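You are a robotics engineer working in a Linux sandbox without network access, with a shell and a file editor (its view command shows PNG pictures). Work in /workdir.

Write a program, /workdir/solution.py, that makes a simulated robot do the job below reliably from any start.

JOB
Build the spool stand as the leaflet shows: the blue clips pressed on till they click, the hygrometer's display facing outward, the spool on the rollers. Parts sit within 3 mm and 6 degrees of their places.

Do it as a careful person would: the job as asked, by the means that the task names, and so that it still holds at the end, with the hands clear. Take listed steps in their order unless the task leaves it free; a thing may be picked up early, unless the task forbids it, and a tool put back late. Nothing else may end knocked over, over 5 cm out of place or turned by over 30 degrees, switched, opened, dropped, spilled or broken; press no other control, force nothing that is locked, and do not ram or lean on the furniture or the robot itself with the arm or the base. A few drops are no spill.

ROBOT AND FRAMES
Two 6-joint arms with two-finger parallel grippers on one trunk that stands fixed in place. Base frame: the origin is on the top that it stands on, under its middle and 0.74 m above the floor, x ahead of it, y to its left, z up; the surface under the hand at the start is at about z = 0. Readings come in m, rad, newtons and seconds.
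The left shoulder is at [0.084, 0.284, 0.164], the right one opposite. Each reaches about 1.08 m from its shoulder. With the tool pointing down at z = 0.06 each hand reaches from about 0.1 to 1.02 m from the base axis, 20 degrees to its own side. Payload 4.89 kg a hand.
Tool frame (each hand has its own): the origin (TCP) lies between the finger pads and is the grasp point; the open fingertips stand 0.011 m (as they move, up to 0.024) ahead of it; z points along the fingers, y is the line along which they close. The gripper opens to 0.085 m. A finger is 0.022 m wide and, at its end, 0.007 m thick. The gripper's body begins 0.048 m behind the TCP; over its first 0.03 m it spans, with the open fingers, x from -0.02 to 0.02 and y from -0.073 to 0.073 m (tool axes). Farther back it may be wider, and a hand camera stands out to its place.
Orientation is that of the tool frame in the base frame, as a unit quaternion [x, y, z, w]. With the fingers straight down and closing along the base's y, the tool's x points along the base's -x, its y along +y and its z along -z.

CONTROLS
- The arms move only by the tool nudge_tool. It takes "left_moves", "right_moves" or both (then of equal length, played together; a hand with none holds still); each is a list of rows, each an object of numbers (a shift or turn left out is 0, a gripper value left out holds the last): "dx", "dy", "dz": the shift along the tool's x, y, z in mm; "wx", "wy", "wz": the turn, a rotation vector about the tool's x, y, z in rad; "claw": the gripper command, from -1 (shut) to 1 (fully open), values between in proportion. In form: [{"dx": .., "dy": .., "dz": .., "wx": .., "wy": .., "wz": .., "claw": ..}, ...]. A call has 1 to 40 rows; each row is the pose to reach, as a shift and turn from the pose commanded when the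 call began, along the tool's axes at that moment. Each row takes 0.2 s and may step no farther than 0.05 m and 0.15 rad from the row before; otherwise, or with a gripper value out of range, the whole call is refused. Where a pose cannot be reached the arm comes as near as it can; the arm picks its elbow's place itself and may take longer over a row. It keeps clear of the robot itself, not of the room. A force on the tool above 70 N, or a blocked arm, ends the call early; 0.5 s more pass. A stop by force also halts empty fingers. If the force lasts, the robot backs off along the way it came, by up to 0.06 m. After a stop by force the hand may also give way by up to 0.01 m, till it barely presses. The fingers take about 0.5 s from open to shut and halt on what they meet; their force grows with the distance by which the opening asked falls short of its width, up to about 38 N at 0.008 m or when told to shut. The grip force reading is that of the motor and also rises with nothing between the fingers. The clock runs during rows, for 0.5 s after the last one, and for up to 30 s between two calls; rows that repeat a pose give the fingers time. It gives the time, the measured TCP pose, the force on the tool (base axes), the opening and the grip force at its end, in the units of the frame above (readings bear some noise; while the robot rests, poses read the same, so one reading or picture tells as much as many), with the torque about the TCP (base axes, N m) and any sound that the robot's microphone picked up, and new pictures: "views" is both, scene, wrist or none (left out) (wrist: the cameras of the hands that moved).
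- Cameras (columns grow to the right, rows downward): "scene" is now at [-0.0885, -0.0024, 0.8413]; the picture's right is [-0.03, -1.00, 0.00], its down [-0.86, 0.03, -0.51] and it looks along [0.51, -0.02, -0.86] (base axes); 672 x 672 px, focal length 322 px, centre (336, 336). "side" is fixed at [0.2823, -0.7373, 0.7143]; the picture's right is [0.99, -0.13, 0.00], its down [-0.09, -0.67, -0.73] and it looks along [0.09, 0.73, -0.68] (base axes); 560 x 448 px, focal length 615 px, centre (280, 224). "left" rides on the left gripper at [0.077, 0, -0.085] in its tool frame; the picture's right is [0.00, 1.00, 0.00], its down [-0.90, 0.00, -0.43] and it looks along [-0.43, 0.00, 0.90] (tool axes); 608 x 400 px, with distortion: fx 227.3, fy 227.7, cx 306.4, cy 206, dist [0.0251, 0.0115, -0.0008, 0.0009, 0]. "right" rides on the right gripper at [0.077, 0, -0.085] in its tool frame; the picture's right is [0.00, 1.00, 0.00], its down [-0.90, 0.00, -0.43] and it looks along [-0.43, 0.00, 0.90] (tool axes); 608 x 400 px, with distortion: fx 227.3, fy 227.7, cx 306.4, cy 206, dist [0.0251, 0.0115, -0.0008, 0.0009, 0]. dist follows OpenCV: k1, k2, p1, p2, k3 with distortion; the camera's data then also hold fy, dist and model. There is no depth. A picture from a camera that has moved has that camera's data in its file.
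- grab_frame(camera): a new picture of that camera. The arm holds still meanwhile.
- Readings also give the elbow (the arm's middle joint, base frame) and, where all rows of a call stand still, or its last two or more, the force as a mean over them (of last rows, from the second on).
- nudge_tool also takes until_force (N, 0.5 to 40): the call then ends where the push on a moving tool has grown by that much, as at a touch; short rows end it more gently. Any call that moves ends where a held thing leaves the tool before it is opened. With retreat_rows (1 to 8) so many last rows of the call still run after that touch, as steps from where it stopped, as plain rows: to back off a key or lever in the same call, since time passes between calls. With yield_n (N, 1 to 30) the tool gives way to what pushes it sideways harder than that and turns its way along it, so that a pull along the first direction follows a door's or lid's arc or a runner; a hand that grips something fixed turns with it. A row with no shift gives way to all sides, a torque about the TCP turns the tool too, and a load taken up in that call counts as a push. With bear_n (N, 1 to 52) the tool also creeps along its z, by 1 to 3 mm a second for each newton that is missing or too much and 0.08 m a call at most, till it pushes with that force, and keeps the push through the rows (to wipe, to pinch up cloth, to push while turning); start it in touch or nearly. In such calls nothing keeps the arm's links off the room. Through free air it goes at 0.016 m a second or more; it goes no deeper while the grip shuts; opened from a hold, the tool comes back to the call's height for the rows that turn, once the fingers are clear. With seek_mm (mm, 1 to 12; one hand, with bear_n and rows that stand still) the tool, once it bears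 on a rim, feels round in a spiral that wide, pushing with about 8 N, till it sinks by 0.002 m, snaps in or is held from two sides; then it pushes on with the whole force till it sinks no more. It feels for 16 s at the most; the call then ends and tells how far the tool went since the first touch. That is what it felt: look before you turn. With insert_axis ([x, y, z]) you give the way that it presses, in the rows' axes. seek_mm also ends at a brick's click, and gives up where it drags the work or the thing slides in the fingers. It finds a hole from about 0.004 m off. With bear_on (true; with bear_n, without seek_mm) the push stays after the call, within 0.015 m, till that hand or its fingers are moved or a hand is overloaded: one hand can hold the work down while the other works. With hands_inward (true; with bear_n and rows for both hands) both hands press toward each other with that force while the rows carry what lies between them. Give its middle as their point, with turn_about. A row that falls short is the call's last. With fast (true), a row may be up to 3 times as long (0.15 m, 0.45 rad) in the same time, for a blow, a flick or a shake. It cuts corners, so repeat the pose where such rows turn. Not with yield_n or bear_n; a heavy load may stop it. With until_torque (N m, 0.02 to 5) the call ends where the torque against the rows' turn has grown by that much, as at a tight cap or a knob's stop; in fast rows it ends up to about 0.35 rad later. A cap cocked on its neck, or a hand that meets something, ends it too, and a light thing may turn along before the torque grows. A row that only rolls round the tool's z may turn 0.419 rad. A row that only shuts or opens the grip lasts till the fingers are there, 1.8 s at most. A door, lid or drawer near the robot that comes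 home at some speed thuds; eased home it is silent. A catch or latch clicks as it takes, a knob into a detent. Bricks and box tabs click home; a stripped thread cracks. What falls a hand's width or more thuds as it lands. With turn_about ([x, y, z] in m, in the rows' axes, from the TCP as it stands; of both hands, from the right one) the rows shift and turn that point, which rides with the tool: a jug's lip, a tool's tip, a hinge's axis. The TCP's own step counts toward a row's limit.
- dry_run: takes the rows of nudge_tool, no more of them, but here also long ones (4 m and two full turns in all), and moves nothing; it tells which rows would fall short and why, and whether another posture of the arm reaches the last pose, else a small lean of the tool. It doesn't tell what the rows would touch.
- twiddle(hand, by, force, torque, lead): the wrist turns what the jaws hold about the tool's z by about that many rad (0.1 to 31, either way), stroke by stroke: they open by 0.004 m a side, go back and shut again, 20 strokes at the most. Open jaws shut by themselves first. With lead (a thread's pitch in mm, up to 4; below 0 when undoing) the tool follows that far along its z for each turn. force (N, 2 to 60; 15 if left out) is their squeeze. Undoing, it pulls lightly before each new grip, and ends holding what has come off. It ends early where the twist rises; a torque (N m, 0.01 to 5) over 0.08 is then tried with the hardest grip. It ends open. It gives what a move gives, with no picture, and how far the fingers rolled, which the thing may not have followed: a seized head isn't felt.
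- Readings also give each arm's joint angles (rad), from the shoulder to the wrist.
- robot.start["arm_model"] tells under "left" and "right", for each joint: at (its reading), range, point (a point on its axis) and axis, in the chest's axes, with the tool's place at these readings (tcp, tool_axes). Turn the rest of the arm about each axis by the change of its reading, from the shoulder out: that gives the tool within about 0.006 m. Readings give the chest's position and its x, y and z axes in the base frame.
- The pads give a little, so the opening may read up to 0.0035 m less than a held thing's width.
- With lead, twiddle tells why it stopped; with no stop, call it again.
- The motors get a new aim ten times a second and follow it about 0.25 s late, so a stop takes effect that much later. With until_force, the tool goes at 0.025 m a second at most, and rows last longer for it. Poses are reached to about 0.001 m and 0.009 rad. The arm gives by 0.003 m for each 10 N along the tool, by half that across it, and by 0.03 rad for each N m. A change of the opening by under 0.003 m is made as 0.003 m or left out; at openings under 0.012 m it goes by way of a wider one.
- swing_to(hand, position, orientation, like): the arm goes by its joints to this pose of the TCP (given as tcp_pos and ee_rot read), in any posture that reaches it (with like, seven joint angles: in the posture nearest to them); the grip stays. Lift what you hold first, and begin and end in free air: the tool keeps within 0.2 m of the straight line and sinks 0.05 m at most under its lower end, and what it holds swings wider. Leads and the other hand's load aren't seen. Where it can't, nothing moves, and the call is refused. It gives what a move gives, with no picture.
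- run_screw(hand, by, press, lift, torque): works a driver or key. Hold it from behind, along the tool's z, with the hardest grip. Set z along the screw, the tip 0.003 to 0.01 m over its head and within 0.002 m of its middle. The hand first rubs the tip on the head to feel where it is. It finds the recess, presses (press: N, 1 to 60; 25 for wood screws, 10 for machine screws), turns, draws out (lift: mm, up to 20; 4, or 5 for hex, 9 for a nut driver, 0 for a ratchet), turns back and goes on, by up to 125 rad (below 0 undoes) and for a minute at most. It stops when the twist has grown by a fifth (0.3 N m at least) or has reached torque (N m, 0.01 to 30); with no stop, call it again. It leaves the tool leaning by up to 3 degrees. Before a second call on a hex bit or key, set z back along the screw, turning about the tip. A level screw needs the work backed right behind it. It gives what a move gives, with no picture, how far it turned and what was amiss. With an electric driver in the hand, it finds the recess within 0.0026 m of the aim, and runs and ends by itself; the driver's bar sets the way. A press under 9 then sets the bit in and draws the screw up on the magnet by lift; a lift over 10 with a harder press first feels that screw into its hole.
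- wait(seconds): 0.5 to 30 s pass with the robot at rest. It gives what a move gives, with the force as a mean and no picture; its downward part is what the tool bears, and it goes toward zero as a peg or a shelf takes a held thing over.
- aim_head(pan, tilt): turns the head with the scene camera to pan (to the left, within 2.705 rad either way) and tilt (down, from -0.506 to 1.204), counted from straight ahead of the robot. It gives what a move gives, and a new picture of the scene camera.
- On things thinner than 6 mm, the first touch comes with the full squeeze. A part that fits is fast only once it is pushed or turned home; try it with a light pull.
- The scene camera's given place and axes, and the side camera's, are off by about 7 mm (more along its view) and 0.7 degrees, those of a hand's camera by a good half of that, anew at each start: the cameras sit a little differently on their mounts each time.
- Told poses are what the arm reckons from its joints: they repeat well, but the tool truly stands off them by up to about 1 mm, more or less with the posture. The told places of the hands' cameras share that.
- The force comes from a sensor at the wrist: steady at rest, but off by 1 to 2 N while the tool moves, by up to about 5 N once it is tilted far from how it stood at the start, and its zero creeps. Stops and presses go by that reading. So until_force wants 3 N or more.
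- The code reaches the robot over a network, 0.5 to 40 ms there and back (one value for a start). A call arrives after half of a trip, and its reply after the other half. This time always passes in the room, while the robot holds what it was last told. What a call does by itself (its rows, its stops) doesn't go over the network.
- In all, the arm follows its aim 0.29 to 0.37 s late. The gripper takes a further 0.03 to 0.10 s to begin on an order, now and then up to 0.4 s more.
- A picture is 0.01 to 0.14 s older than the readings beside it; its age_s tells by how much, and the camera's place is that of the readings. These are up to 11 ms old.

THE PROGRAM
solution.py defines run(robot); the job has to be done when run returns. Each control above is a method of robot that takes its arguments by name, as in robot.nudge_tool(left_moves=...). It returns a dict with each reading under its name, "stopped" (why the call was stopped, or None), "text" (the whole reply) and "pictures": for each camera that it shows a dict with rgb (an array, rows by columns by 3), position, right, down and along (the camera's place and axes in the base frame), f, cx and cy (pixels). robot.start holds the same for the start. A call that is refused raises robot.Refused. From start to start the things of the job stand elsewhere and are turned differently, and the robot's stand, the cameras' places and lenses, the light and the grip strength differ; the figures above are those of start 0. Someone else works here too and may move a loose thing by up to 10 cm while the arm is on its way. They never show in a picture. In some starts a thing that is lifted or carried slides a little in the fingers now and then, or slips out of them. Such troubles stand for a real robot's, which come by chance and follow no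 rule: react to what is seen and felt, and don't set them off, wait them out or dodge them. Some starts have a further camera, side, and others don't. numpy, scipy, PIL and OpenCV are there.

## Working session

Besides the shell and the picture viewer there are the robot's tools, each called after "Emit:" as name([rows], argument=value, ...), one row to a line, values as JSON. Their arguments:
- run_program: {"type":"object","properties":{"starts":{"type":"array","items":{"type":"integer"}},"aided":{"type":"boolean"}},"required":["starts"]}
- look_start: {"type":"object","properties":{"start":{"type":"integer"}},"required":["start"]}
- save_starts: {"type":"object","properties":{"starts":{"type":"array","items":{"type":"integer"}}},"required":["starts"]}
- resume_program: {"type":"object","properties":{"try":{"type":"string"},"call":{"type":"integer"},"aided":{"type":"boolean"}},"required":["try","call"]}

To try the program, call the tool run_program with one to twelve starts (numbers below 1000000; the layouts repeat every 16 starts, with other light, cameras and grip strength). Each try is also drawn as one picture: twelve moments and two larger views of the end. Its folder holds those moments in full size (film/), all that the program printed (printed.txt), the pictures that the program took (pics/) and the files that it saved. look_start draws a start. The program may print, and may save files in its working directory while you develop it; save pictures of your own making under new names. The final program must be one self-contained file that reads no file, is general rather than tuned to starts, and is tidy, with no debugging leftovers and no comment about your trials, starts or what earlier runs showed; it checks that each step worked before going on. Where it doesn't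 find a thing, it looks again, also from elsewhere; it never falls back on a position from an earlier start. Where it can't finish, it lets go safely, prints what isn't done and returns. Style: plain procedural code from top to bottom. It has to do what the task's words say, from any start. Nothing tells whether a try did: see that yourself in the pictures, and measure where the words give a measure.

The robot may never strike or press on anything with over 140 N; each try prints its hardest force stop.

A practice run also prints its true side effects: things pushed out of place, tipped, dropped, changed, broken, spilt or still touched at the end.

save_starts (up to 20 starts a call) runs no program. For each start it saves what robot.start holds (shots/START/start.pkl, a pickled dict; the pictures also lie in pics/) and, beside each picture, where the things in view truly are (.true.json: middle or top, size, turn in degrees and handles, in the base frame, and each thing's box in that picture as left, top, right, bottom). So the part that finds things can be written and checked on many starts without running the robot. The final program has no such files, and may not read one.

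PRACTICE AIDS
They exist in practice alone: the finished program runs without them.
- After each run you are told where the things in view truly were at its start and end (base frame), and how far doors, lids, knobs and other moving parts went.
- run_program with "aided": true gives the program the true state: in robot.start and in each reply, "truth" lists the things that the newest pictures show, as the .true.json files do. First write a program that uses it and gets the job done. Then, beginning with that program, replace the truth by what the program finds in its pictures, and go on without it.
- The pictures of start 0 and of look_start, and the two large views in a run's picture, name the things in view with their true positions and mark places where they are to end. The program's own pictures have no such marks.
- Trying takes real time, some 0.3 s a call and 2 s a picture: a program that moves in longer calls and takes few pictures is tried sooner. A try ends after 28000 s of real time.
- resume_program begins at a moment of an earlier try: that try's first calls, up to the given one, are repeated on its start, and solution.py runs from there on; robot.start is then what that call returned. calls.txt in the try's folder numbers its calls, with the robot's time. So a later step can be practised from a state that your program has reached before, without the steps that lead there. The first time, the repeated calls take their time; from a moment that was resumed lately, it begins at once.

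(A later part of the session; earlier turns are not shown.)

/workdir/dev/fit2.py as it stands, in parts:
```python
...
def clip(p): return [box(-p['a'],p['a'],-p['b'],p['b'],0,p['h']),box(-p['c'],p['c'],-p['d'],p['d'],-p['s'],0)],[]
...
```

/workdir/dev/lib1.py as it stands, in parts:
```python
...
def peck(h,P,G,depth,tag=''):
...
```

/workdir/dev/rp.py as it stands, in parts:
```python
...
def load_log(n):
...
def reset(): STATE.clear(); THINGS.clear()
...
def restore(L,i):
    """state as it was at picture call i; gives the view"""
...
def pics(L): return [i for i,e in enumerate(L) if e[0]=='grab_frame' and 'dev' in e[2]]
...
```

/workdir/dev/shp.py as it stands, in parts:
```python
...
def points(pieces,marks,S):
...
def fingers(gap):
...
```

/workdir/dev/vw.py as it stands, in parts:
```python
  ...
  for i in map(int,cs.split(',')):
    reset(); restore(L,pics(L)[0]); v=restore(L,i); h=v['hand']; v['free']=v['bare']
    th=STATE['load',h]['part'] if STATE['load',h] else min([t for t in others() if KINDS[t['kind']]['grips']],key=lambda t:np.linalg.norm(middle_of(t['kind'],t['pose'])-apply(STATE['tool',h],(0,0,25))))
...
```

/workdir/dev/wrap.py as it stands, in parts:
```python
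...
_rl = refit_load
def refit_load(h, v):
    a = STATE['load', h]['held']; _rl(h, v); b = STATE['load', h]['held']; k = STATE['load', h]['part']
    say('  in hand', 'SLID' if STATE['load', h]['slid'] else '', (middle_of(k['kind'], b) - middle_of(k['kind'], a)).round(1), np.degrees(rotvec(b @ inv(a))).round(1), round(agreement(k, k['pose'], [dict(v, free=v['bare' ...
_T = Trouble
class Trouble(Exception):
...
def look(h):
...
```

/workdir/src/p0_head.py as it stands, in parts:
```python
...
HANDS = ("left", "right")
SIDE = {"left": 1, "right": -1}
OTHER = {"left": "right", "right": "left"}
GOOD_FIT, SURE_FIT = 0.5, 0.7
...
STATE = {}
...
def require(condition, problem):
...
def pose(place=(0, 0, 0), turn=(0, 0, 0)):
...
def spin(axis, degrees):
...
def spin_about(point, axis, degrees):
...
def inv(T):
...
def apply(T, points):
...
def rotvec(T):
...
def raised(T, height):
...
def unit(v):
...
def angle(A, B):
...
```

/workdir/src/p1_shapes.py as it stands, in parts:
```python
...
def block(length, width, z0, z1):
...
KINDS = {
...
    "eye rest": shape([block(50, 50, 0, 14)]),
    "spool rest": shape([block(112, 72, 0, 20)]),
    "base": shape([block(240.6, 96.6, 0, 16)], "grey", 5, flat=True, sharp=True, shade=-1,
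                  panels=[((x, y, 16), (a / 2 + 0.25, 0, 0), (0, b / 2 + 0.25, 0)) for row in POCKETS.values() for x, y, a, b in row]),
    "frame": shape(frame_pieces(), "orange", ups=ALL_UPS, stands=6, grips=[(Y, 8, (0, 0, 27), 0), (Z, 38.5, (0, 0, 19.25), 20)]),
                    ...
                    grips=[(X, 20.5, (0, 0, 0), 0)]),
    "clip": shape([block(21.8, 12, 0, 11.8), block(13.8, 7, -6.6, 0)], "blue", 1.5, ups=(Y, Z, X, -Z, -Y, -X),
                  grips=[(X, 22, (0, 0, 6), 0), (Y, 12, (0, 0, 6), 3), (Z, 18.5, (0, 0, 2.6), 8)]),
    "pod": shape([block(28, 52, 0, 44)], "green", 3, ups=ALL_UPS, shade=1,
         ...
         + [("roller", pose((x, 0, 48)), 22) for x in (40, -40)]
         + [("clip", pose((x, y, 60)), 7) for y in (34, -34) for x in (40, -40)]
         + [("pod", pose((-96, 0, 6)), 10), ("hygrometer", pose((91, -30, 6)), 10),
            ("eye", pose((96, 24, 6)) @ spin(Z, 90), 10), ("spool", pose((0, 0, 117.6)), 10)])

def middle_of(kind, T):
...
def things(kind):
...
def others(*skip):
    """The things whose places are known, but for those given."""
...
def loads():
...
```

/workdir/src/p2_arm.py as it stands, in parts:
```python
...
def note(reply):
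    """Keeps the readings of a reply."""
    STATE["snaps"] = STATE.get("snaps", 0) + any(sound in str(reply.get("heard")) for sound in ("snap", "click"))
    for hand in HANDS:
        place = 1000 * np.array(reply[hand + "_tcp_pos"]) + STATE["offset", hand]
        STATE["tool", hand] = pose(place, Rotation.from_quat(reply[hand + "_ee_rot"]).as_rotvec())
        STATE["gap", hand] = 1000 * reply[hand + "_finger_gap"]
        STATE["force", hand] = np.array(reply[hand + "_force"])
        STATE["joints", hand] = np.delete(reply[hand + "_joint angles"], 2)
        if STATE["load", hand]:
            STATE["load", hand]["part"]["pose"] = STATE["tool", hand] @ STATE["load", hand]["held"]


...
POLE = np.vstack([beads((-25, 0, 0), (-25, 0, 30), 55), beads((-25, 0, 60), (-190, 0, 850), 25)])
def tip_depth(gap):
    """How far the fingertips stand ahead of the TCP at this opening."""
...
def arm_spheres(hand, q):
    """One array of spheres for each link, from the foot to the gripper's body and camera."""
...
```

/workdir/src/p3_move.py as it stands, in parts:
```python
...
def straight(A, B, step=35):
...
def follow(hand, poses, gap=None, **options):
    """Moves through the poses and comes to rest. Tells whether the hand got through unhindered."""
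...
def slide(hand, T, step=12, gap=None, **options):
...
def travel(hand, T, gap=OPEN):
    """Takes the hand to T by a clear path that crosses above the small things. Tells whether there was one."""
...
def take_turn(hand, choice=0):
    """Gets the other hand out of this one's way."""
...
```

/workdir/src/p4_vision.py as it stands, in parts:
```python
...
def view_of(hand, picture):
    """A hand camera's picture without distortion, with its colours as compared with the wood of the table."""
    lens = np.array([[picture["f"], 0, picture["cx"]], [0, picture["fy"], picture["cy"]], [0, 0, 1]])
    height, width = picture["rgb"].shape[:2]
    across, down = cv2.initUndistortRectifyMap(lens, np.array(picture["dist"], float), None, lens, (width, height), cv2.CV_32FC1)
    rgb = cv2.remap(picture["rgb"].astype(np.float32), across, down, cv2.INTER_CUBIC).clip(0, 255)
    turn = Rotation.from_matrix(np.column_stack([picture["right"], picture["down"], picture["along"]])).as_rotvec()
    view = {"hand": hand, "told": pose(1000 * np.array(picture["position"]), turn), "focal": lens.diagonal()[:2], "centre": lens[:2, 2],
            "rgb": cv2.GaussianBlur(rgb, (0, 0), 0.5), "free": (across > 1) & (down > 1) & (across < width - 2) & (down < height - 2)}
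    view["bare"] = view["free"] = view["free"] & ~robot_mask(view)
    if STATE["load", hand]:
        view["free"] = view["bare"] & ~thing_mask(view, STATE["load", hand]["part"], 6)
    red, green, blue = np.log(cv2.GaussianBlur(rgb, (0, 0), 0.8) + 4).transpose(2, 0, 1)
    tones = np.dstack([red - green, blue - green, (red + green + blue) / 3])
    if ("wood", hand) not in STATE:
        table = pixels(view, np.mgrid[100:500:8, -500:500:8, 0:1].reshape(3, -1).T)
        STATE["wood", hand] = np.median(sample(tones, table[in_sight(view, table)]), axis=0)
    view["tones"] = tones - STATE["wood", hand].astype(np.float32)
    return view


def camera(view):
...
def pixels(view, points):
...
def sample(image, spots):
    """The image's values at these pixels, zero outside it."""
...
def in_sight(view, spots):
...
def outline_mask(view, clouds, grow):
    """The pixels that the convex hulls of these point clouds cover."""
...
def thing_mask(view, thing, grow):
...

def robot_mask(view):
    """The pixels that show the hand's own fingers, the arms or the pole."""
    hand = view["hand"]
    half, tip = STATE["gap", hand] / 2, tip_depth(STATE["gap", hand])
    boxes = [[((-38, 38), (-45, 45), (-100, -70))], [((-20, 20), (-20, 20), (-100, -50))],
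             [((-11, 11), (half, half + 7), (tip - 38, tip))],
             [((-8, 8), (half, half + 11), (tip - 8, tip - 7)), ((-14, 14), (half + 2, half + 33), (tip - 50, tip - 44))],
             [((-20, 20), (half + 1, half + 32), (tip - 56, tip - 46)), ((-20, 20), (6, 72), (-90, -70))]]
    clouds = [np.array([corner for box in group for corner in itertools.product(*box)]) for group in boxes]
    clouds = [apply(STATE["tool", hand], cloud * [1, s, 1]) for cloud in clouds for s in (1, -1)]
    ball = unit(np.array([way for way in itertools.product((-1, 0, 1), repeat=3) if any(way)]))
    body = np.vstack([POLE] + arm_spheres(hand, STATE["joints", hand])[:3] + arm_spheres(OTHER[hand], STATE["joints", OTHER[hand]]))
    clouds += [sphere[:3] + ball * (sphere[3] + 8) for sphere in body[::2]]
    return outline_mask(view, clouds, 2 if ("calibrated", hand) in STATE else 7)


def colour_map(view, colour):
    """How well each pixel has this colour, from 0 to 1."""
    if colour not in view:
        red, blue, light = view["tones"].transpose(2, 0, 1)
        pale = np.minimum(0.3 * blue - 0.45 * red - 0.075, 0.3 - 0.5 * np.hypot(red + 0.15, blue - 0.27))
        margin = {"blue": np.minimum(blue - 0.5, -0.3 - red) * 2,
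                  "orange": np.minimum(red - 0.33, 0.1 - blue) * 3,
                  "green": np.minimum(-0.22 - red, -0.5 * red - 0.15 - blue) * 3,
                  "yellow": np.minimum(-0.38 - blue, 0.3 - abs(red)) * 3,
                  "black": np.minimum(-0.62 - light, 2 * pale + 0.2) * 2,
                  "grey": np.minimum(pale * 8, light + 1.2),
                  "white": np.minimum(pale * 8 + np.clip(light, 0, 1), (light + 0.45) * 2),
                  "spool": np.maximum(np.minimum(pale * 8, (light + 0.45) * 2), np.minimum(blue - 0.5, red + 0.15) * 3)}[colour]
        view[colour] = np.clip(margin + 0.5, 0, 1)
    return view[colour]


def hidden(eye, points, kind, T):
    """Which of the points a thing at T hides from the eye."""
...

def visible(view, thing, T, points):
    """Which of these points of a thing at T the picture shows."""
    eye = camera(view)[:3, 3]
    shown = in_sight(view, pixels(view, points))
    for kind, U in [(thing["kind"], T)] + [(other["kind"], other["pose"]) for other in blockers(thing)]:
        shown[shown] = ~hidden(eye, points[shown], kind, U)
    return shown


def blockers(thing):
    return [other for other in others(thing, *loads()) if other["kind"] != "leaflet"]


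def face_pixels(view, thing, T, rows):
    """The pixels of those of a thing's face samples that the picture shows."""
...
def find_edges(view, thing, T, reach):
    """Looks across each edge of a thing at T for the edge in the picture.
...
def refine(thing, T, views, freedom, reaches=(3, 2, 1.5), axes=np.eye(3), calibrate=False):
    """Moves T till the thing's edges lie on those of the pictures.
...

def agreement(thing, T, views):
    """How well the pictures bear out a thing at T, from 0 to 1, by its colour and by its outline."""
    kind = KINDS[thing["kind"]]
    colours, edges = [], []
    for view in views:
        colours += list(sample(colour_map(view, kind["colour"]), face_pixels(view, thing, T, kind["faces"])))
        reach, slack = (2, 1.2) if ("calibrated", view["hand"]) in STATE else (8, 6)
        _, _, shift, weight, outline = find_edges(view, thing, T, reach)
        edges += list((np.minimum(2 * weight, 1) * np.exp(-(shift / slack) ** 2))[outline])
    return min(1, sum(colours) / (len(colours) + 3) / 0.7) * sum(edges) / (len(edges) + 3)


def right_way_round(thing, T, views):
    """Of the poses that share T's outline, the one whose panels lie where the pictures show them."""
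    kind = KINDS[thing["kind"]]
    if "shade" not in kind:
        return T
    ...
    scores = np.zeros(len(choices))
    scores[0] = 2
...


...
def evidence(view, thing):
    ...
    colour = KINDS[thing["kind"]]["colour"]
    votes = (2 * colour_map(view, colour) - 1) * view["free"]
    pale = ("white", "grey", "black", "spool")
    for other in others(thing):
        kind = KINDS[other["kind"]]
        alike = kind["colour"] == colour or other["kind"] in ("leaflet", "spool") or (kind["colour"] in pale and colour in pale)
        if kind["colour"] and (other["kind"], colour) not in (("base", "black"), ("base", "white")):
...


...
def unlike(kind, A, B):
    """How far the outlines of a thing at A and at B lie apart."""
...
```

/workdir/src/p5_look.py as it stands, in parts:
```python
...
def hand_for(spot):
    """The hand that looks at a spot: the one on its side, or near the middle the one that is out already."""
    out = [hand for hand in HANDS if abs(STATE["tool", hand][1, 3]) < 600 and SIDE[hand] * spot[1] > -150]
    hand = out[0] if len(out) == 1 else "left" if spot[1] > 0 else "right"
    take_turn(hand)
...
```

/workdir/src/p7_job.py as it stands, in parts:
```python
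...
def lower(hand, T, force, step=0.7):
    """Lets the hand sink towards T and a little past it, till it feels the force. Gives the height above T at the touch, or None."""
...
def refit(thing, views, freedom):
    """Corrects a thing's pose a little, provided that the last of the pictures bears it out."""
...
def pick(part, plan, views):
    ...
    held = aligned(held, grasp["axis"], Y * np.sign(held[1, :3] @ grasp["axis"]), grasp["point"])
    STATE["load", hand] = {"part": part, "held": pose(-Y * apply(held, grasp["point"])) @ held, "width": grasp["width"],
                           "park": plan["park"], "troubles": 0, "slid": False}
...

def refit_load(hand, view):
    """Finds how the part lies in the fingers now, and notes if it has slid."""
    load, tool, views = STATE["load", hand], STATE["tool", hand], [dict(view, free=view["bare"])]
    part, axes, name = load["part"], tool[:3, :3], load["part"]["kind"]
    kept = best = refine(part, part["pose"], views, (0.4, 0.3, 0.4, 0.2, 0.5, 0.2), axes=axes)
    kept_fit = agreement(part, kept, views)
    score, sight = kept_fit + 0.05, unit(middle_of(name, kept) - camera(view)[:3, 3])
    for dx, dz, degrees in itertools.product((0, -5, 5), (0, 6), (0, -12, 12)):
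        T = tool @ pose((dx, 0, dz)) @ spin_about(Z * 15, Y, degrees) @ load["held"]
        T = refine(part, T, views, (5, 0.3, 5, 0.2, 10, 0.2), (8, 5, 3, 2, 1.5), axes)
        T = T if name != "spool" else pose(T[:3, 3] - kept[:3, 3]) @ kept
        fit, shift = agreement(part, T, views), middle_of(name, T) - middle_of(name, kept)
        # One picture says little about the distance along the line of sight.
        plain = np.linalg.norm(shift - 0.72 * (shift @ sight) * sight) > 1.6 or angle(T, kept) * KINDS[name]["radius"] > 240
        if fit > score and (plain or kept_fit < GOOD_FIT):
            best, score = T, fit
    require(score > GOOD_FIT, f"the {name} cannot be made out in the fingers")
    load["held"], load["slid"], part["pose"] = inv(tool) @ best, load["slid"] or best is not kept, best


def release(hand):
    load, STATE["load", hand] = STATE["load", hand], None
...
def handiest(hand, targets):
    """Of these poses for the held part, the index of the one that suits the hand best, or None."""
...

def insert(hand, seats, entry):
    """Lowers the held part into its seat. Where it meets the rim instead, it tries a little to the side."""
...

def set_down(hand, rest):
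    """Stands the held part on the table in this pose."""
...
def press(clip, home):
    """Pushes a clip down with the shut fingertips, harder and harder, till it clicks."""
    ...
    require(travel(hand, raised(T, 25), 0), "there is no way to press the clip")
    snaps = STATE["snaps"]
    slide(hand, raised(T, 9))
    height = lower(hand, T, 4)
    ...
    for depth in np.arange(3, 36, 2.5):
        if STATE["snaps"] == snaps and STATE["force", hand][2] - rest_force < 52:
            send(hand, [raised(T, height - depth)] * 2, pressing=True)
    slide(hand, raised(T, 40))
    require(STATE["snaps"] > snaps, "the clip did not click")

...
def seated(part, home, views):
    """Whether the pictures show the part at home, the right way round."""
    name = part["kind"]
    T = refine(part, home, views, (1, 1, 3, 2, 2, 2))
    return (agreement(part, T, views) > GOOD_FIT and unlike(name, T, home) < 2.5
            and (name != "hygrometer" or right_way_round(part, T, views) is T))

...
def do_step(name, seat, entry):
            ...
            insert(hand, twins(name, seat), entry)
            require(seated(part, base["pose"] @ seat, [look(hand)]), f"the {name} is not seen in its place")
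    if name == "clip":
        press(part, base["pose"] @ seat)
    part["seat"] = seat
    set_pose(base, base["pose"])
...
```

View /workdir/pics/a.png

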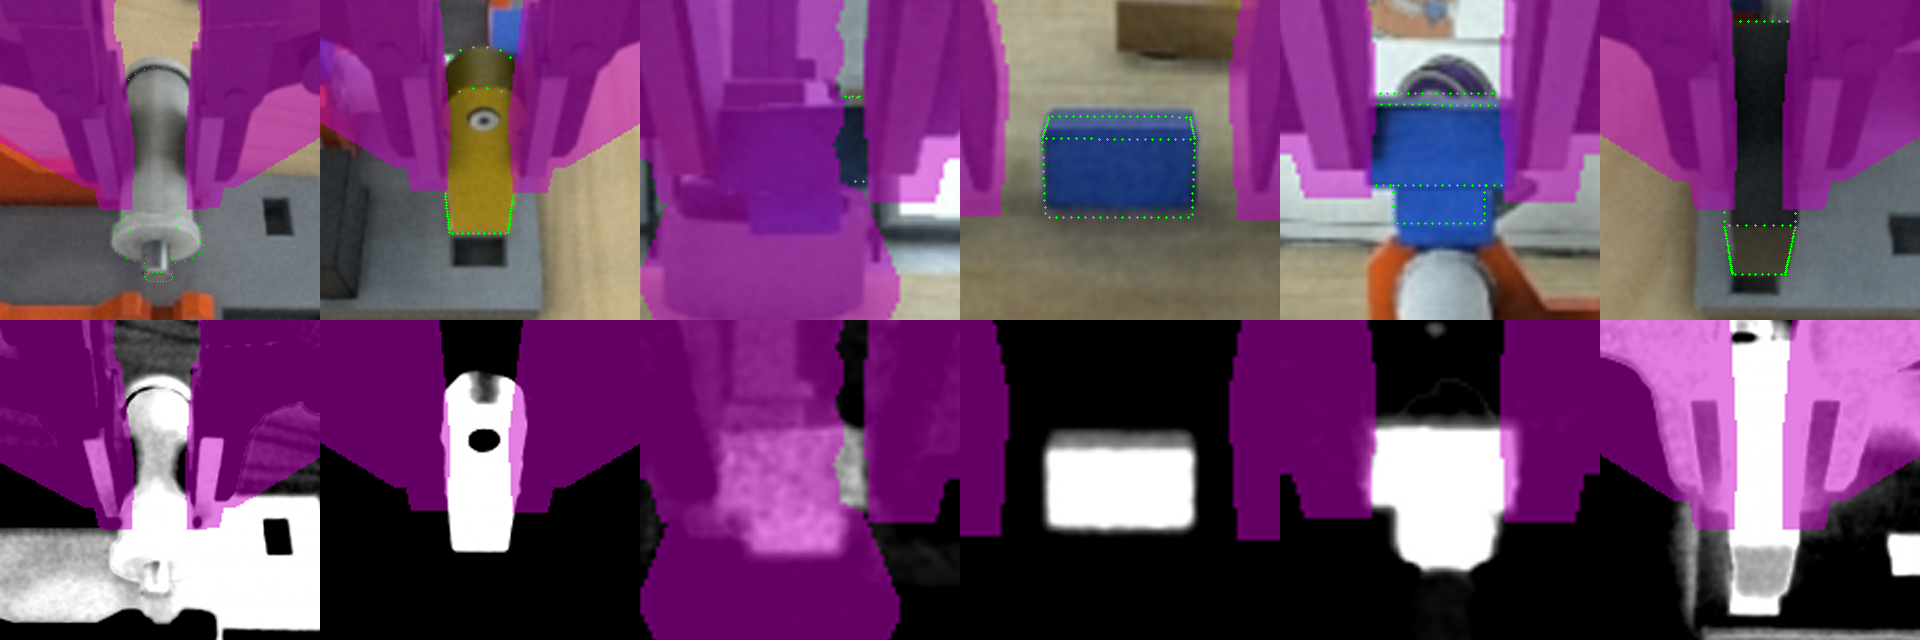

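```bash
cd /workdir && python3 - <<'EOF'
p='/workdir/src/p4_vision.py'; s=open(p).read()
s=s.replace('''    view["bare"] = view["free"] = view["free"] & ~robot_mask(view)
    if STATE["load", hand]:
        view["free"] = view["bare"] & ~thing_mask(view, STATE["load", hand]["part"], 6)
''','''    view["free"] &= ~finger_mask(view)
    arms = arm_spheres(hand, STATE["joints", hand])[:3] + arm_spheres(OTHER[hand], STATE["joints", OTHER[hand]])
    view["robot"] = np.vstack([POLE] + arms)[::2] + [0, 0, 0, 8]
    view["loads"] = [(part, part["pose"]) for part in loads()]
''')
old=s[s.index("def robot_mask"):s.index("def colour_map")]
new='''def finger_mask(view):
    """The pixels that show the hand's own fingers."""
    hand = view["hand"]
    half, tip = STATE["gap", hand] / 2, tip_depth(STATE["gap", hand])
    boxes = [[((-38, 38), (-45, 45), (-100, -70))], [((-20, 20), (-20, 20), (-100, -50))],
             [((-11, 11), (half, half + 7), (tip - 38, tip))],
             [((-8, 8), (half, half + 11), (tip - 8, tip - 7)), ((-14, 14), (half + 2, half + 33), (tip - 50, tip - 44))],
             [((-20, 20), (half + 1, half + 32), (tip - 56, tip - 46)), ((-20, 20), (6, 72), (-90, -70))]]
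    clouds = [np.array([corner for box in group for corner in itertools.product(*box)]) for group in boxes]
    clouds = [apply(STATE["tool", hand], cloud * [1, s, 1]) for cloud in clouds for s in (1, -1)]
    return outline_mask(view, clouds, 2 if ("calibrated", hand) in STATE else 7)


def scene_mask(view):
    """The pixels that show neither the robot nor what it holds."""
    if "scene" not in view:
        ball = unit(np.array([way for way in itertools.product((-1, 0, 1), repeat=3) if any(way)]))
        clouds = [sphere[:3] + ball * sphere[3] for sphere in view["robot"]]
        clouds += [apply(T, KINDS[part["kind"]]["corners"]) for part, T in view["loads"]]
        view["scene"] = view["free"] & ~outline_mask(view, clouds, 5)
    return view["scene"]


'''
s=s.replace(old,new)
s=s.replace("(2 * colour_map(view, colour) - 1) * view[\"free\"]","(2 * colour_map(view, colour) - 1) * scene_mask(view)")
s=s.replace('''    for other in others(thing):
        kind = KINDS[other["kind"]]
        alike''','''    for other in others(thing, *loads()):
        kind = KINDS[other["kind"]]
        alike''')
s=s.replace('''        STATE["wood", hand] = np.median(sample(tones, table[in_sight(view, table)]), axis=0)''','''        STATE["wood", hand] = np.median(sample(tones, table[sample(scene_mask(view), table) > 0.99]), axis=0)''')
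old=s[s.index("def visible"):s.index("def blockers")]
new='''def visible(view, thing, T, points):
    """Which of these points of a thing at T the picture shows."""
    eye = camera(view)[:3, 3]
    rays, centres = points - eye, view["robot"][:, :3] - eye
    along = np.clip(unit(rays) @ centres.T, 0, np.linalg.norm(rays, axis=1)[:, None])
    misses = np.sum(centres ** 2, 1) - 2 * along * (unit(rays) @ centres.T) + along ** 2 > view["robot"][:, 3] ** 2
    shown = in_sight(view, pixels(view, points)) & misses.all(1)
    solids = [(other, other["pose"]) for other in blockers(thing)] + [load for load in view["loads"] if load[0] is not thing]
    for solid, U in [(thing, T)] + solids:
        shown[shown] = ~hidden(eye, points[shown], solid["kind"], U)
    return shown


'''
s=s.replace(old,new)
old=s[s.index("def agreement"):s.index("def right_way_round")]
new='''def agreement(thing, T, views, upright=0):
    """How well the pictures bear out a thing at T, from 0 to 1, by its colour and by its outline.

    upright is the extra weight of edges that tell how high in the picture the thing is.
    """
    kind = KINDS[thing["kind"]]
    colours, found, wanted = [], 0, 3
    for view in views:
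        colours += list(sample(colour_map(view, kind["colour"]), face_pixels(view, thing, T, kind["faces"])))
        calibrated = ("calibrated", view["hand"]) in STATE
        point, normal, shift, weight, outline = find_edges(view, thing, T, 3 if calibrated else 8)
        slack = np.hypot(1, 0.85 * view["focal"][0] / np.linalg.norm(point - camera(view)[:3, 3], axis=1)) if calibrated else 6
        share = outline * (1 + upright * normal[:, 1] ** 2)
        found, wanted = found + share @ (np.minimum(2 * weight, 1) * np.exp(-(shift / slack) ** 2)), wanted + share.sum()
    return min(1, sum(colours) / (len(colours) + 3) / 0.7) * found / wanted


'''
s=s.replace(old,new); open(p,'w').write(s)

p='/workdir/src/p1_shapes.py'; s=open(p).read()
s=s.replace("block(21.8, 12, 0, 11.8)","block(21.8, 11.5, 0, 11.8)").replace("(Y, 12, (0, 0, 6), 3), (Z, 18.5","(Y, 11.5, (0, 0, 6), 3), (Z, 18.5")
s=s.replace("block(240.6, 96.6, 0, 16)","block(240.6, 96.6, 0, 15.4)").replace("panels=[((x, y, 16), (a / 2","panels=[((x, y, 15.4), (a / 2")
s=s.replace("pose((0, 0, 117.6))","pose((0, 0, 116.8))").replace('pose((x, y, 60)), 7)','pose((x, y, 60)), 6.6)')
open(p,'w').write(s)

p='/workdir/src/p5_look.py'; s=open(p).read()
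s=s.replace('''    out = [hand for hand in HANDS if abs(STATE["tool", hand][1, 3]) < 600 and SIDE[hand] * spot[1] > -150]
''','''    out = [hand for hand in HANDS if STATE["load", hand]]
    out = out or [hand for hand in HANDS if abs(STATE["tool", hand][1, 3]) < 600 and SIDE[hand] * spot[1] > -150]
''')
s=s.replace('''    """The hand that looks at a spot: the one on its side, or near the middle the one that is out already."""''','''    """The hand that looks at a spot: the one with a load, else the one on its side or the one that is out already."""''')
open(p,'w').write(s)

p='/workdir/src/p7_job.py'; s=open(p).read()
old=s[s.index("def refit_load"):s.index("def release")]
new='''def refit_load(hand, view):
    """Finds how the part lies in the fingers now, and notes if it has slid."""
    load, tool = STATE["load", hand], STATE["tool", hand]
    part, axes, name = load["part"], tool[:3, :3], load["part"]["kind"]
    kept = best = refine(part, part["pose"], [view], (0.4, 0.4, 0.4, 0.2, 0.5, 0.2), axes=axes)
    score, sight = max(agreement(part, kept, [view], 3) + 0.12, 0.65), unit(middle_of(name, kept) - camera(view)[:3, 3])
    for dx, dz, degrees in itertools.product((0, -5, 5), (0, 6, 12), (0, -12, 12)):
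        T = tool @ pose((dx, 0, dz)) @ spin_about(Z * 15, Y, degrees) @ load["held"]
        T = refine(part, T, [view], (5, 0.3, 5, 0.2, 10, 0.2), (8, 5, 3, 2, 1.5), axes)
        T = T if name != "spool" else pose(T[:3, 3] - kept[:3, 3]) @ kept
        fit, shift = agreement(part, T, [view], 3), middle_of(name, T) - middle_of(name, kept)
        # One picture says little about the distance along the line of sight.
        plain = np.linalg.norm(shift - 0.72 * (shift @ sight) * sight) > 1.6 or angle(T, kept) * KINDS[name]["radius"] > 240
        if fit > score and plain:
            best, score = T, fit
    load["held"], load["slid"], part["pose"] = inv(tool) @ best, load["slid"] or best is not kept, best


'''
s=s.replace(old,new)
old=s[s.index("def insert"):s.index("def set_down")]
new='''def peck(hand, target, entry):
    """Lowers the held part lightly onto the target from just above the rim. Gives the height at which it touches."""
    T, now = target @ inv(STATE["load", hand]["held"]), STATE["aim", hand]
    clear = raised(now, max(0, T[2, 3] + entry + 2.5 - now[2, 3]))
    follow(hand, straight(now, clear, 8) + straight(clear, raised(T, entry + 2.5), 4), until_force=6)
    height = lower(hand, T, 3.5)
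    if height is not None and 2.5 < height < entry - 3:
        height = lower(hand, T, 10)
    require(height is not None, "the part met nothing in its place")
    return height


def insert(hand, seats, entry):
    """Lowers the held part into its seat. Where it meets the rim instead, it tries a little to the side."""
    load, base = STATE["load", hand], things("base")[0]
    name = load["part"]["kind"]
    take_turn(hand, load["park"])
    choice = handiest(hand, [base["pose"] @ seat for seat in seats])
    require(choice is not None, f"the {name} cannot be seated as it is held")
    for attempt in range(32):
        if attempt % 8 == 0:
            above = raised(base["pose"] @ seats[choice] @ inv(load["held"]), entry + 25)
            require(travel(hand, above), f"there is no way to the {name}'s place")
            view = look(hand)
            refit_load(hand, view)
            require(name != "clip" or not load["slid"], "the clip has slid in the fingers")
            refit(base, [view], (1, 1, 0.01, 0.01, 0.01, 0.5))
            home = base["pose"] @ seats[choice]
            require(handiest(hand, [home]) is not None, f"the {name} cannot be seated as it is held")
            if load["slid"] and name != "spool":
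                require(abs(peck(hand, home @ pose(4 * Y), entry) - entry) < 3, f"the {name} is not held as it seems")
        aside = apply(spin(Z, 137.5 * attempt), 0.3 * np.sqrt(attempt) * X) * ([1.2, 0, 0] if name == "clip" else 1)
        if peck(hand, home @ pose(aside) @ spin(Z, 0.06 * np.sqrt(attempt) * np.sin(attempt)), entry) < 4.2:
            return release(hand)
    raise Trouble(f"the {name} does not go into its place")


'''
s=s.replace(old,new)
s=s.replace('''    snaps = STATE["snaps"]
    slide(hand, raised(T, 9))''','''    slide(hand, raised(T, 9))''')
s=s.replace('''        if STATE["snaps"] == snaps and STATE''','''        if not STATE["clicked"] and STATE''').replace('require(STATE["snaps"] > snaps,','require(STATE["clicked"],')
s=s.replace('''    STATE["load", hand] = {"part": part,''','''    STATE["clicked"] = False
    STATE["load", hand] = {"part": part,''')
s=s.replace('''    T = refine(part, home, views, (1, 1, 3, 2, 2, 2))
    return (agreement(part, T, views) > GOOD_FIT and unlike(name, T, home) < 2.5
            and (name != "hygrometer" or right_way_round(part, T, views) is T))''','''    home = raised(home, 1 if name == "clip" else 0)
    T = refine(part, home, views, (1, 1, 3, 2, 2, 2))
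    return (agreement(part, T, views) > GOOD_FIT and unlike(name, T, home) < 2.8
            and (name != "hygrometer" or right_way_round(part, T, views) is T))''')
s=s.replace('''            require(seated(part, base["pose"] @ seat, [look(hand)]), f"the {name} is not seen in its place")
    if name == "clip":
        press(part, base["pose"] @ seat)
''','''            fast = name == "clip" and STATE["clicked"]
            require(fast or seated(part, base["pose"] @ seat, [look(hand)]), f"the {name} is not seen in its place")
    if name == "clip" and not STATE["clicked"]:
        press(part, base["pose"] @ seat)
''')
open(p,'w').write(s)
p='/workdir/src/p2_arm.py'; s=open(p).read()
s=s.replace('''    STATE["snaps"] = STATE.get("snaps", 0) + any(sound in str(reply.get("heard")) for sound in ("snap", "click"))
''','''    STATE["clicked"] = STATE.get("clicked") or "snap" in str(reply.get("heard"))
''')
open(p,'w').write(s)
p='/workdir/dev/wrap.py'; s=open(p).read()
s=s.replace("[dict(v, free=v['bare'])]","[v], 3"); open(p,'w').write(s)
EOF
sed -i "s/; v\['free'\]=v\['bare'\]//" dev/vw.py
cat > dev/ih2.py <<'EOF'
exec(open('/workdir/dev/rp.py').read())
import warnings; warnings.simplefilter('ignore')
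for r in sys.argv[1:]:
  L=load_log(r); P=pics(L); reset()
  for k,i in enumerate(P):
    if L[i][2]['dev']['caller'] in('insert','set_down') and L[P[k-1]][2]['dev']['caller']=='pick':
        v=restore(L,i); h=v['hand']; load=STATE['load',h]; load['slid']=False; part=load['part']; T0=part['pose']; ax=STATE['tool',h][:3,:3]; S=[]
        A=agreement
        def agreement(th,T,*a): x=A(th,T,*a); S.append((x,T)); return x
        refit_load(h,v); agreement=A; x,U=max(S[1:],key=lambda e:e[0])
        print(i,part['kind'][:4],f"{S[0][0]:.2f}/{x:.2f}",(ax.T@(middle_of(part['kind'],U)-middle_of(part['kind'],T0)))[[0,2]].round().astype(int),round(np.degrees(ax.T@rotvec(U@inv(T0)))[1]),'SLID' if load['slid'] else '',end='; ')
  print()
EOF
python3 dev/ih2.py 16 17 runs/018_start0 runs/018_start3
```

```text
102 fram 0.90/0.91 [0 0] 0 ; 123 fram 0.73/0.86 [ 0 11] 0 SLID; 144 roll 0.91/0.78 [-3  5] -8 ; 165 roll 0.94/0.93 [-1  0] 0 ; 
101 fram 0.95/0.95 [0 0] 0 ; 122 fram 0.94/0.95 [0 0] 0 ; 143 roll 0.91/0.88 [-1  0] 0 ; 164 roll 0.94/0.92 [-1  0] 0 ; 186 clip 0.81/0.97 [-1  2] 8 ; 283 clip 0.86/0.97 [0 0] 7 ; 356 clip 0.85/0.95 [-2  2] 1 ; 377 clip 0.83/0.96 [0 2] 8 ; 449 clip 0.94/0.97 [-2  1] 0 ; 469 clip 0.80/0.96 [0 0] 14 ; 504 clip 0.75/0.88 [0 1] 8 ; 575 clip 0.75/0.82 [ 0 -1] 4 ; 
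152 fram 0.93/0.93 [0 0] 0 ; 199 fram 0.91/0.91 [-1  4] 0 ; 222 roll 0.66/0.62 [-6  6] -5 ; 279 roll 0.76/0.87 [1 0] -1 ; 300 roll 0.88/0.82 [-1  0] 0 ; 322 clip 0.85/0.95 [1 0] 8 ; 
100 fram 0.92/0.94 [0 4] 1 ; 121 fram 0.91/0.95 [-1  5] 1 ; 142 roll 0.91/0.86 [-2  7] 3 ; 164 roll 0.91/0.83 [-3  6] 3 ; 186 clip 0.88/0.97 [2 0] 8 ; 230 clip 0.73/0.74 [ 6 -6] 7 ; 296 clip 0.79/0.92 [ 2 -1] 1 ; 352 clip 0.86/0.96 [1 1] 8 ; 393 clip 0.42/0.84 [2 1] 8 SLID; 466 clip 0.69/0.82 [0 3] 6 ; 508 clip 0.75/0.92 [-4  9] 2 SLID; 541 clip 0.75/0.78 [ 1 -1] 1 ; 579 pod 0.97/0.97 [0 0] 1 ; 604 hygr 0.81/0.79 [ 2 -2] -5 ; 625 eye 0.67/0.90 [-1  2] 2 SLID; 648 spoo 0.87/0.88 [0 0] 0 ; 
```

```bash
cd /workdir; ls; wc -l src/*.py dev/*.py; cat mk.sh; cat src/p0_head.py src/p1_shapes.py
```

```text
__pycache__
dev
mk.sh
pics
runs
shots
solution.py
src
start0
tt.py
    97 src/p0_head.py
   186 src/p1_shapes.py
   129 src/p2_arm.py
   176 src/p3_move.py
   381 src/p4_vision.py
   166 src/p5_look.py
    96 src/p6_plan.py
   244 src/p7_job.py
    36 dev/cal0.py
    54 dev/cal1.py
    27 dev/col.py
    34 dev/dims.py
    28 dev/e1.py
     8 dev/e10.py
    10 dev/e2.py
    53 dev/e3.py
    25 dev/e4.py
    13 dev/e5.py
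    28 dev/e6.py
    15 dev/e7.py
    11 dev/e8.py
    25 dev/e9.py
    82 dev/fit0.py
    17 dev/fit1.py
    44 dev/fit2.py
    34 dev/geo.py
    13 dev/ih.py
    12 dev/ih2.py
    19 dev/k0.py
    58 dev/lib0.py
    45 dev/lib1.py
    14 dev/mont.py
     7 dev/o1.py
    23 dev/o2.py
    26 dev/pl.py
    16 dev/r1.py
    41 dev/rp.py
    47 dev/shp.py
    35 dev/sv.py
    14 dev/vw.py
    64 dev/wrap.py
  2453 total
#!/bin/bash
# usage: mk.sh [extra dev files]  -> solution.py
cd /workdir; cat src/p*.py "$@" > solution.py; python3 -m py_compile solution.py
"""Builds the spool stand of the leaflet: frames, rollers, clips, pod, hygrometer, eye, spool.

Lengths are in mm. A pose is a 4 x 4 matrix in the robot's base frame. Each part's own frame
has z up and x along the stand base, as the part sits in the finished stand.
"""
import itertools

import cv2
import numpy as np
from scipy.spatial.transform import Rotation

HANDS = ("left", "right")
SIDE = {"left": 1, "right": -1}
OTHER = {"left": "right", "right": "left"}
GOOD_FIT, SURE_FIT = 0.5, 0.7
X, Y, Z = np.eye(3)
STATE = {}
THINGS = []


class Trouble(Exception):
    """A step cannot go on as planned."""


def require(condition, problem):
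    if not condition:
        raise Trouble(problem)


# ---------------------------------------------------------------- poses

def pose(place=(0, 0, 0), turn=(0, 0, 0)):
    T = np.eye(4)
    T[:3, :3] = cv2.Rodrigues(np.array(turn, float))[0]
    T[:3, 3] = place
    return T


def spin(axis, degrees):
    return pose(turn=np.radians(degrees) * np.asarray(axis))


def spin_about(point, axis, degrees):
    return pose(point) @ spin(axis, degrees) @ pose(-np.asarray(point))


DOWN = spin(Y, 180)


def from_axes(place, y, z):
    T = pose(place)
    T[:3, :3] = np.column_stack([np.cross(y, z), y, z])
    return T


def inv(T):
    back = np.eye(4)
    back[:3, :3] = T[:3, :3].T
    back[:3, 3] = -T[:3, :3].T @ T[:3, 3]
    return back


def apply(T, points):
    return np.asarray(points) @ T[:3, :3].T + T[:3, 3]


def rotvec(T):
    return Rotation.from_matrix(T[:3, :3]).as_rotvec()


def raised(T, height):
    return pose(Z * height) @ T


def unit(v):
    return v / (np.linalg.norm(v, axis=-1, keepdims=True) + 1e-12)


def aligned(T, axis, direction, pivot=(0, 0, 0)):
    """Turns T about a point of its own, by the shortest way, till an axis of its own has this direction."""
    now, point = T[:3, :3] @ axis, apply(T, pivot)
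    return pose(point, unit(np.cross(now, direction)) * np.arccos(np.clip(now @ direction, -1, 1))) @ pose(-point) @ T


def between(A, B, share):
    step = inv(A) @ B
    return A @ pose(step[:3, 3] * share, rotvec(step) * share)


def distance(A, B):
    return np.linalg.norm(A[:3, 3] - B[:3, 3])


def angle(A, B):
    return np.degrees(np.linalg.norm(rotvec(inv(A) @ B)))


# ---------------------------------------------------------------- shapes

def prism(outline, y0, y1):
    """A convex piece: an outline in x and z, drawn out from y0 to y1."""
    ring = np.insert(np.array(outline, float), 1, 0, axis=1)
    sides = unit(np.cross(np.roll(ring, -1, axis=0) - ring, Y))
    sides *= np.sign(sides[0] @ (ring[0] - ring.mean(0)))
    planes = np.vstack([np.column_stack([sides, -np.sum(sides * ring, 1)]), [0, -1, 0, y0], [0, 1, 0, -y1]])
    corners = np.vstack([ring + y0 * Y, ring + y1 * Y])
    return {"corners": corners, "planes": planes, "low": corners.min(0), "high": corners.max(0)}


def block(length, width, z0, z1):
    return prism([(-length / 2, z0), (length / 2, z0), (length / 2, z1), (-length / 2, z1)], -width / 2, width / 2)


def arc(radius, count, z=0, sweep=360):
    turns = np.radians(np.linspace(0, sweep, count, endpoint=sweep < 360))
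    return list(zip(radius * np.cos(turns), z + radius * np.sin(turns)))


def depth_in(piece, points):
    """The points' signed distances from each face of a piece; all are negative inside it."""
    return points @ piece["planes"][:, :3].T + piece["planes"][:, 3]


def within(pieces, points):
    return np.any([depth_in(piece, points).max(1) < 0 for piece in pieces], axis=0)


def edge_samples(a, b, first, second, step):
    """Rows of point, direction and the normals of the two faces that meet in the edge from a to b."""
    count = max(1, int(np.linalg.norm(b - a) / step))
    return [[a + (b - a) * (i + 0.5) / count, unit(b - a), first, second] for i in range(count)]


def outer_edges(pieces, step):
    rows = []
    for piece in pieces:
        near, far = np.split(piece["corners"], 2)
        sides = piece["planes"][:-2, :3]
        for i in range(len(near)):
            rows += edge_samples(near[i - 1], near[i], sides[i - 1], -Y, step)
            rows += edge_samples(far[i - 1], far[i], sides[i - 1], Y, step)
            rows += edge_samples(near[i], far[i], sides[i - 1], sides[i], step)
    rows = np.array(rows)
    point, _, first, second = rows.transpose(1, 0, 2)
    seam = within(pieces, point + 0.2 * first - 0.05 * second) | within(pieces, point + 0.2 * second - 0.05 * first)
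    return rows[~seam]


def face_samples(pieces, low, high):
    """Rows of point and normal, spread over the outer faces."""
    points = np.random.default_rng(0).uniform(low, high, (500, 3))
    rows = []
    for piece in pieces:
        depth = depth_in(piece, points)
        normal = piece["planes"][depth.argmax(1), :3]
        spots = points - normal * depth.max(1)[:, None]
        rows.append(np.stack([spots, normal], 1)[(depth.max(1) < 0) & ~within(pieces, spots + 0.2 * normal)])
    return np.vstack(rows)


def shape(pieces, colour=None, grain=2.5, panels=(), ups=(Z,), grips=(), **more):
    """Describes a kind of thing.

    grain is the step in which it is searched for. A panel (middle and two half sides) is a patch that stands
    out from its face. ups are its axes that may point up at rest. A grip is a closing axis, the width across
    it, the point that the pads should cover and a cost.
    """
    corners = np.vstack([piece["corners"] for piece in pieces])
    low, high = corners.min(0), corners.max(0)
    edges, patches = [outer_edges(pieces, grain * 0.7)], []
    for middle, u, v in np.array(panels, float):
        normal = unit(np.cross(u, v))
        loop = [middle + u + v, middle - u + v, middle - u - v, middle + u - v]
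        edges += [edge_samples(loop[i - 1], loop[i], normal, normal, 2) for i in range(4) if more.get("sharp")]
        patches += [[middle + a * u + b * v, normal] for a in np.linspace(-0.85, 0.85, 7) for b in np.linspace(-0.85, 0.85, 7)]
    return dict(pieces=pieces, colour=colour, grain=grain, ups=ups, grips=grips, corners=corners, low=low, high=high,
                middle=(low + high) / 2, radius=np.linalg.norm(high - low) / 2, edges=np.vstack(edges),
                faces=face_samples(pieces, low, high), patches=np.array(patches), **more)


def frame_pieces():
    lobes = ([(58, 38.5), (58, 49), (53, 54), (47.2, 54), (47.2, 38.5)],
             [(47.2, 38.5), (47.2, 48), (44.2, 44.7), (44.2, 38.5)],
             [(32.8, 38.5), (32.8, 48), (35.8, 44.7), (35.8, 38.5)],
             [(16, 38.5), (27, 54), (32.8, 54), (32.8, 38.5)])
    return [block(116, 8, 0, 38.5)] + [prism([(s * x, z) for x, z in lobe], -4, 4) for lobe in lobes for s in (1, -1)]


def turned_pieces(count, *steps):
    """Discs along y, given as radius, start and end, with their mirror images."""
    spans = {(radius, *sorted((s * a, s * b))) for radius, a, b in steps for s in (1, -1)}
    return [prism(arc(radius, count), a, b) for radius, a, b in sorted(spans)]


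POCKETS = {"frame": [(0, 34, 116, 8), (0, -34, 116, 8)], "pod": [(-96, 0, 28, 52)],
           "hygrometer": [(91, -30, 48, 14)], "eye": [(96, 24, 12, 20)]}
ALL_UPS = (Z, Y, X, -Z, -Y, -X)
KINDS = {
    "leaflet": shape([prism([(-96, 0), (96, 0), (39, 265)], -210, 210)], "white", 9, flat=True),
    "board": shape([block(204, 232, 0, 18)]),
    "eye rest": shape([block(50, 50, 0, 14)]),
    "spool rest": shape([block(112, 72, 0, 20)]),
    "base": shape([block(240.6, 96.6, 0, 15.4)], "grey", 5, flat=True, sharp=True, shade=-1,
                  panels=[((x, y, 15.4), (a / 2 + 0.25, 0, 0), (0, b / 2 + 0.25, 0)) for row in POCKETS.values() for x, y, a, b in row]),
    "frame": shape(frame_pieces(), "orange", ups=ALL_UPS, stands=6, grips=[(Y, 8, (0, 0, 27), 0), (Z, 38.5, (0, 0, 19.25), 20)]),
    "roller": shape(turned_pieces(24, (10.25, -25, 25), (12, 25, 29), (3.6, 29, 37.4)), "white", round=True, stands=14,
                    grips=[(X, 20.5, (0, 0, 0), 0)]),
    "clip": shape([block(21.8, 11.5, 0, 11.8), block(13.8, 7, -6.6, 0)], "blue", 1.5, ups=(Y, Z, X, -Z, -Y, -X),
                  grips=[(X, 22, (0, 0, 6), 0), (Y, 11.5, (0, 0, 6), 3), (Z, 18.5, (0, 0, 2.6), 8)]),
    "pod": shape([block(28, 52, 0, 44)], "green", 3, ups=ALL_UPS, shade=1,
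                 panels=[((s * 14, 0, 26.5), (0, s * 22, 0), (0, 0, 13.5)) for s in (1, -1)]
                 + [((0, s * 26, 26.5), (-s * 9.5, 0, 0), (0, 0, 13.5)) for s in (1, -1)],
                 grips=[(X, 28, (0, 0, 28), 0), (Y, 52, (0, 0, 28), 3), (Z, 44, (0, 0, 22), 3)]),
    "hygrometer": shape([block(48, 14, 0, 38)], "black", ups=ALL_UPS, sharp=True, shade=1,
                        panels=[((0, -7, 23.7), (19.6, 0, 0), (0, 0, 10.3))],
                        grips=[(Y, 14, (0, 0, 26), 0), (X, 48, (0, 0, 26), 3), (Z, 38, (0, 0, 19), 3)]),
    "eye": shape([prism([(-10, 0), (10, 0)] + arc(10, 11, 58, 180), -6, 6)], "yellow", ups=(Z, Y, X, -Y, -X), stands=6,
                 grips=[(X, 20, (0, 0, 44), 0), (Y, 12, (0, 0, 44), 6)]),
    "spool": shape(turned_pieces(40, (58, -19, 19), (70, 19, 22)), "spool", 6, round=True, stands=14,
                   grips=[(Y, 44, (0, 0, 48), 0)]),
}

# The leaflet's steps: a kind of part, its place on the base, and how far above that place it begins to enter.
STEPS = ([("frame", pose((0, y, 6)), 10) for y in (34, -34)]
         + [("roller", pose((x, 0, 48)), 22) for x in (40, -40)]
         + [("clip", pose((x, y, 60)), 6.6) for y in (34, -34) for x in (40, -40)]
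         + [("pod", pose((-96, 0, 6)), 10), ("hygrometer", pose((91, -30, 6)), 10),
            ("eye", pose((96, 24, 6)) @ spin(Z, 90), 10), ("spool", pose((0, 0, 116.8)), 10)])


def middle_of(kind, T):
    return apply(T, KINDS[kind]["middle"])


def floor_of(kind, T):
    return apply(T, KINDS[kind]["corners"])[:, 2].min()


def up_of(T):
    return max(ALL_UPS, key=lambda axis: T[2, :3] @ axis)


def resting(kind, up, yaw, spot, floor=0):
    T = spin(Z, yaw) @ (DOWN if up[2] < 0 else aligned(np.eye(4), up, Z))
    return pose((*(spot[:2] - middle_of(kind, T)[:2]), floor - floor_of(kind, T))) @ T


def twins(kind, T):
    """The poses in which the part is the same as at T."""
    return [T] if kind == "hygrometer" else [T, T @ spin(Z, 180)]


def top_up(kind, T):
    """Rolls a round part's frame about its axis till its z is highest."""
    return T @ pose(turn=np.arctan2(T[2, 0], T[2, 2]) * Y) if KINDS[kind].get("round") else T


def add_thing(kind, T=None):
    THINGS.append({"kind": kind, "pose": T, "seat": None, "tried": []})
    return THINGS[-1]


def things(kind):
    return [thing for thing in THINGS if thing["kind"] == kind]


def others(*skip):
    """The things whose places are known, but for those given."""
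    return [thing for thing in THINGS if thing["pose"] is not None and not any(thing is one for one in skip)]


def loads():
    return [STATE["load", hand]["part"] for hand in HANDS if STATE["load", hand]]


def set_pose(thing, T):
    """Notes a thing's pose; the parts that are seated on the base go with it."""
    thing["pose"] = T
    for part in THINGS:
        if thing["kind"] == "base" and part["seat"] is not None:
            part["pose"] = None if T is None else T @ part["seat"]
```

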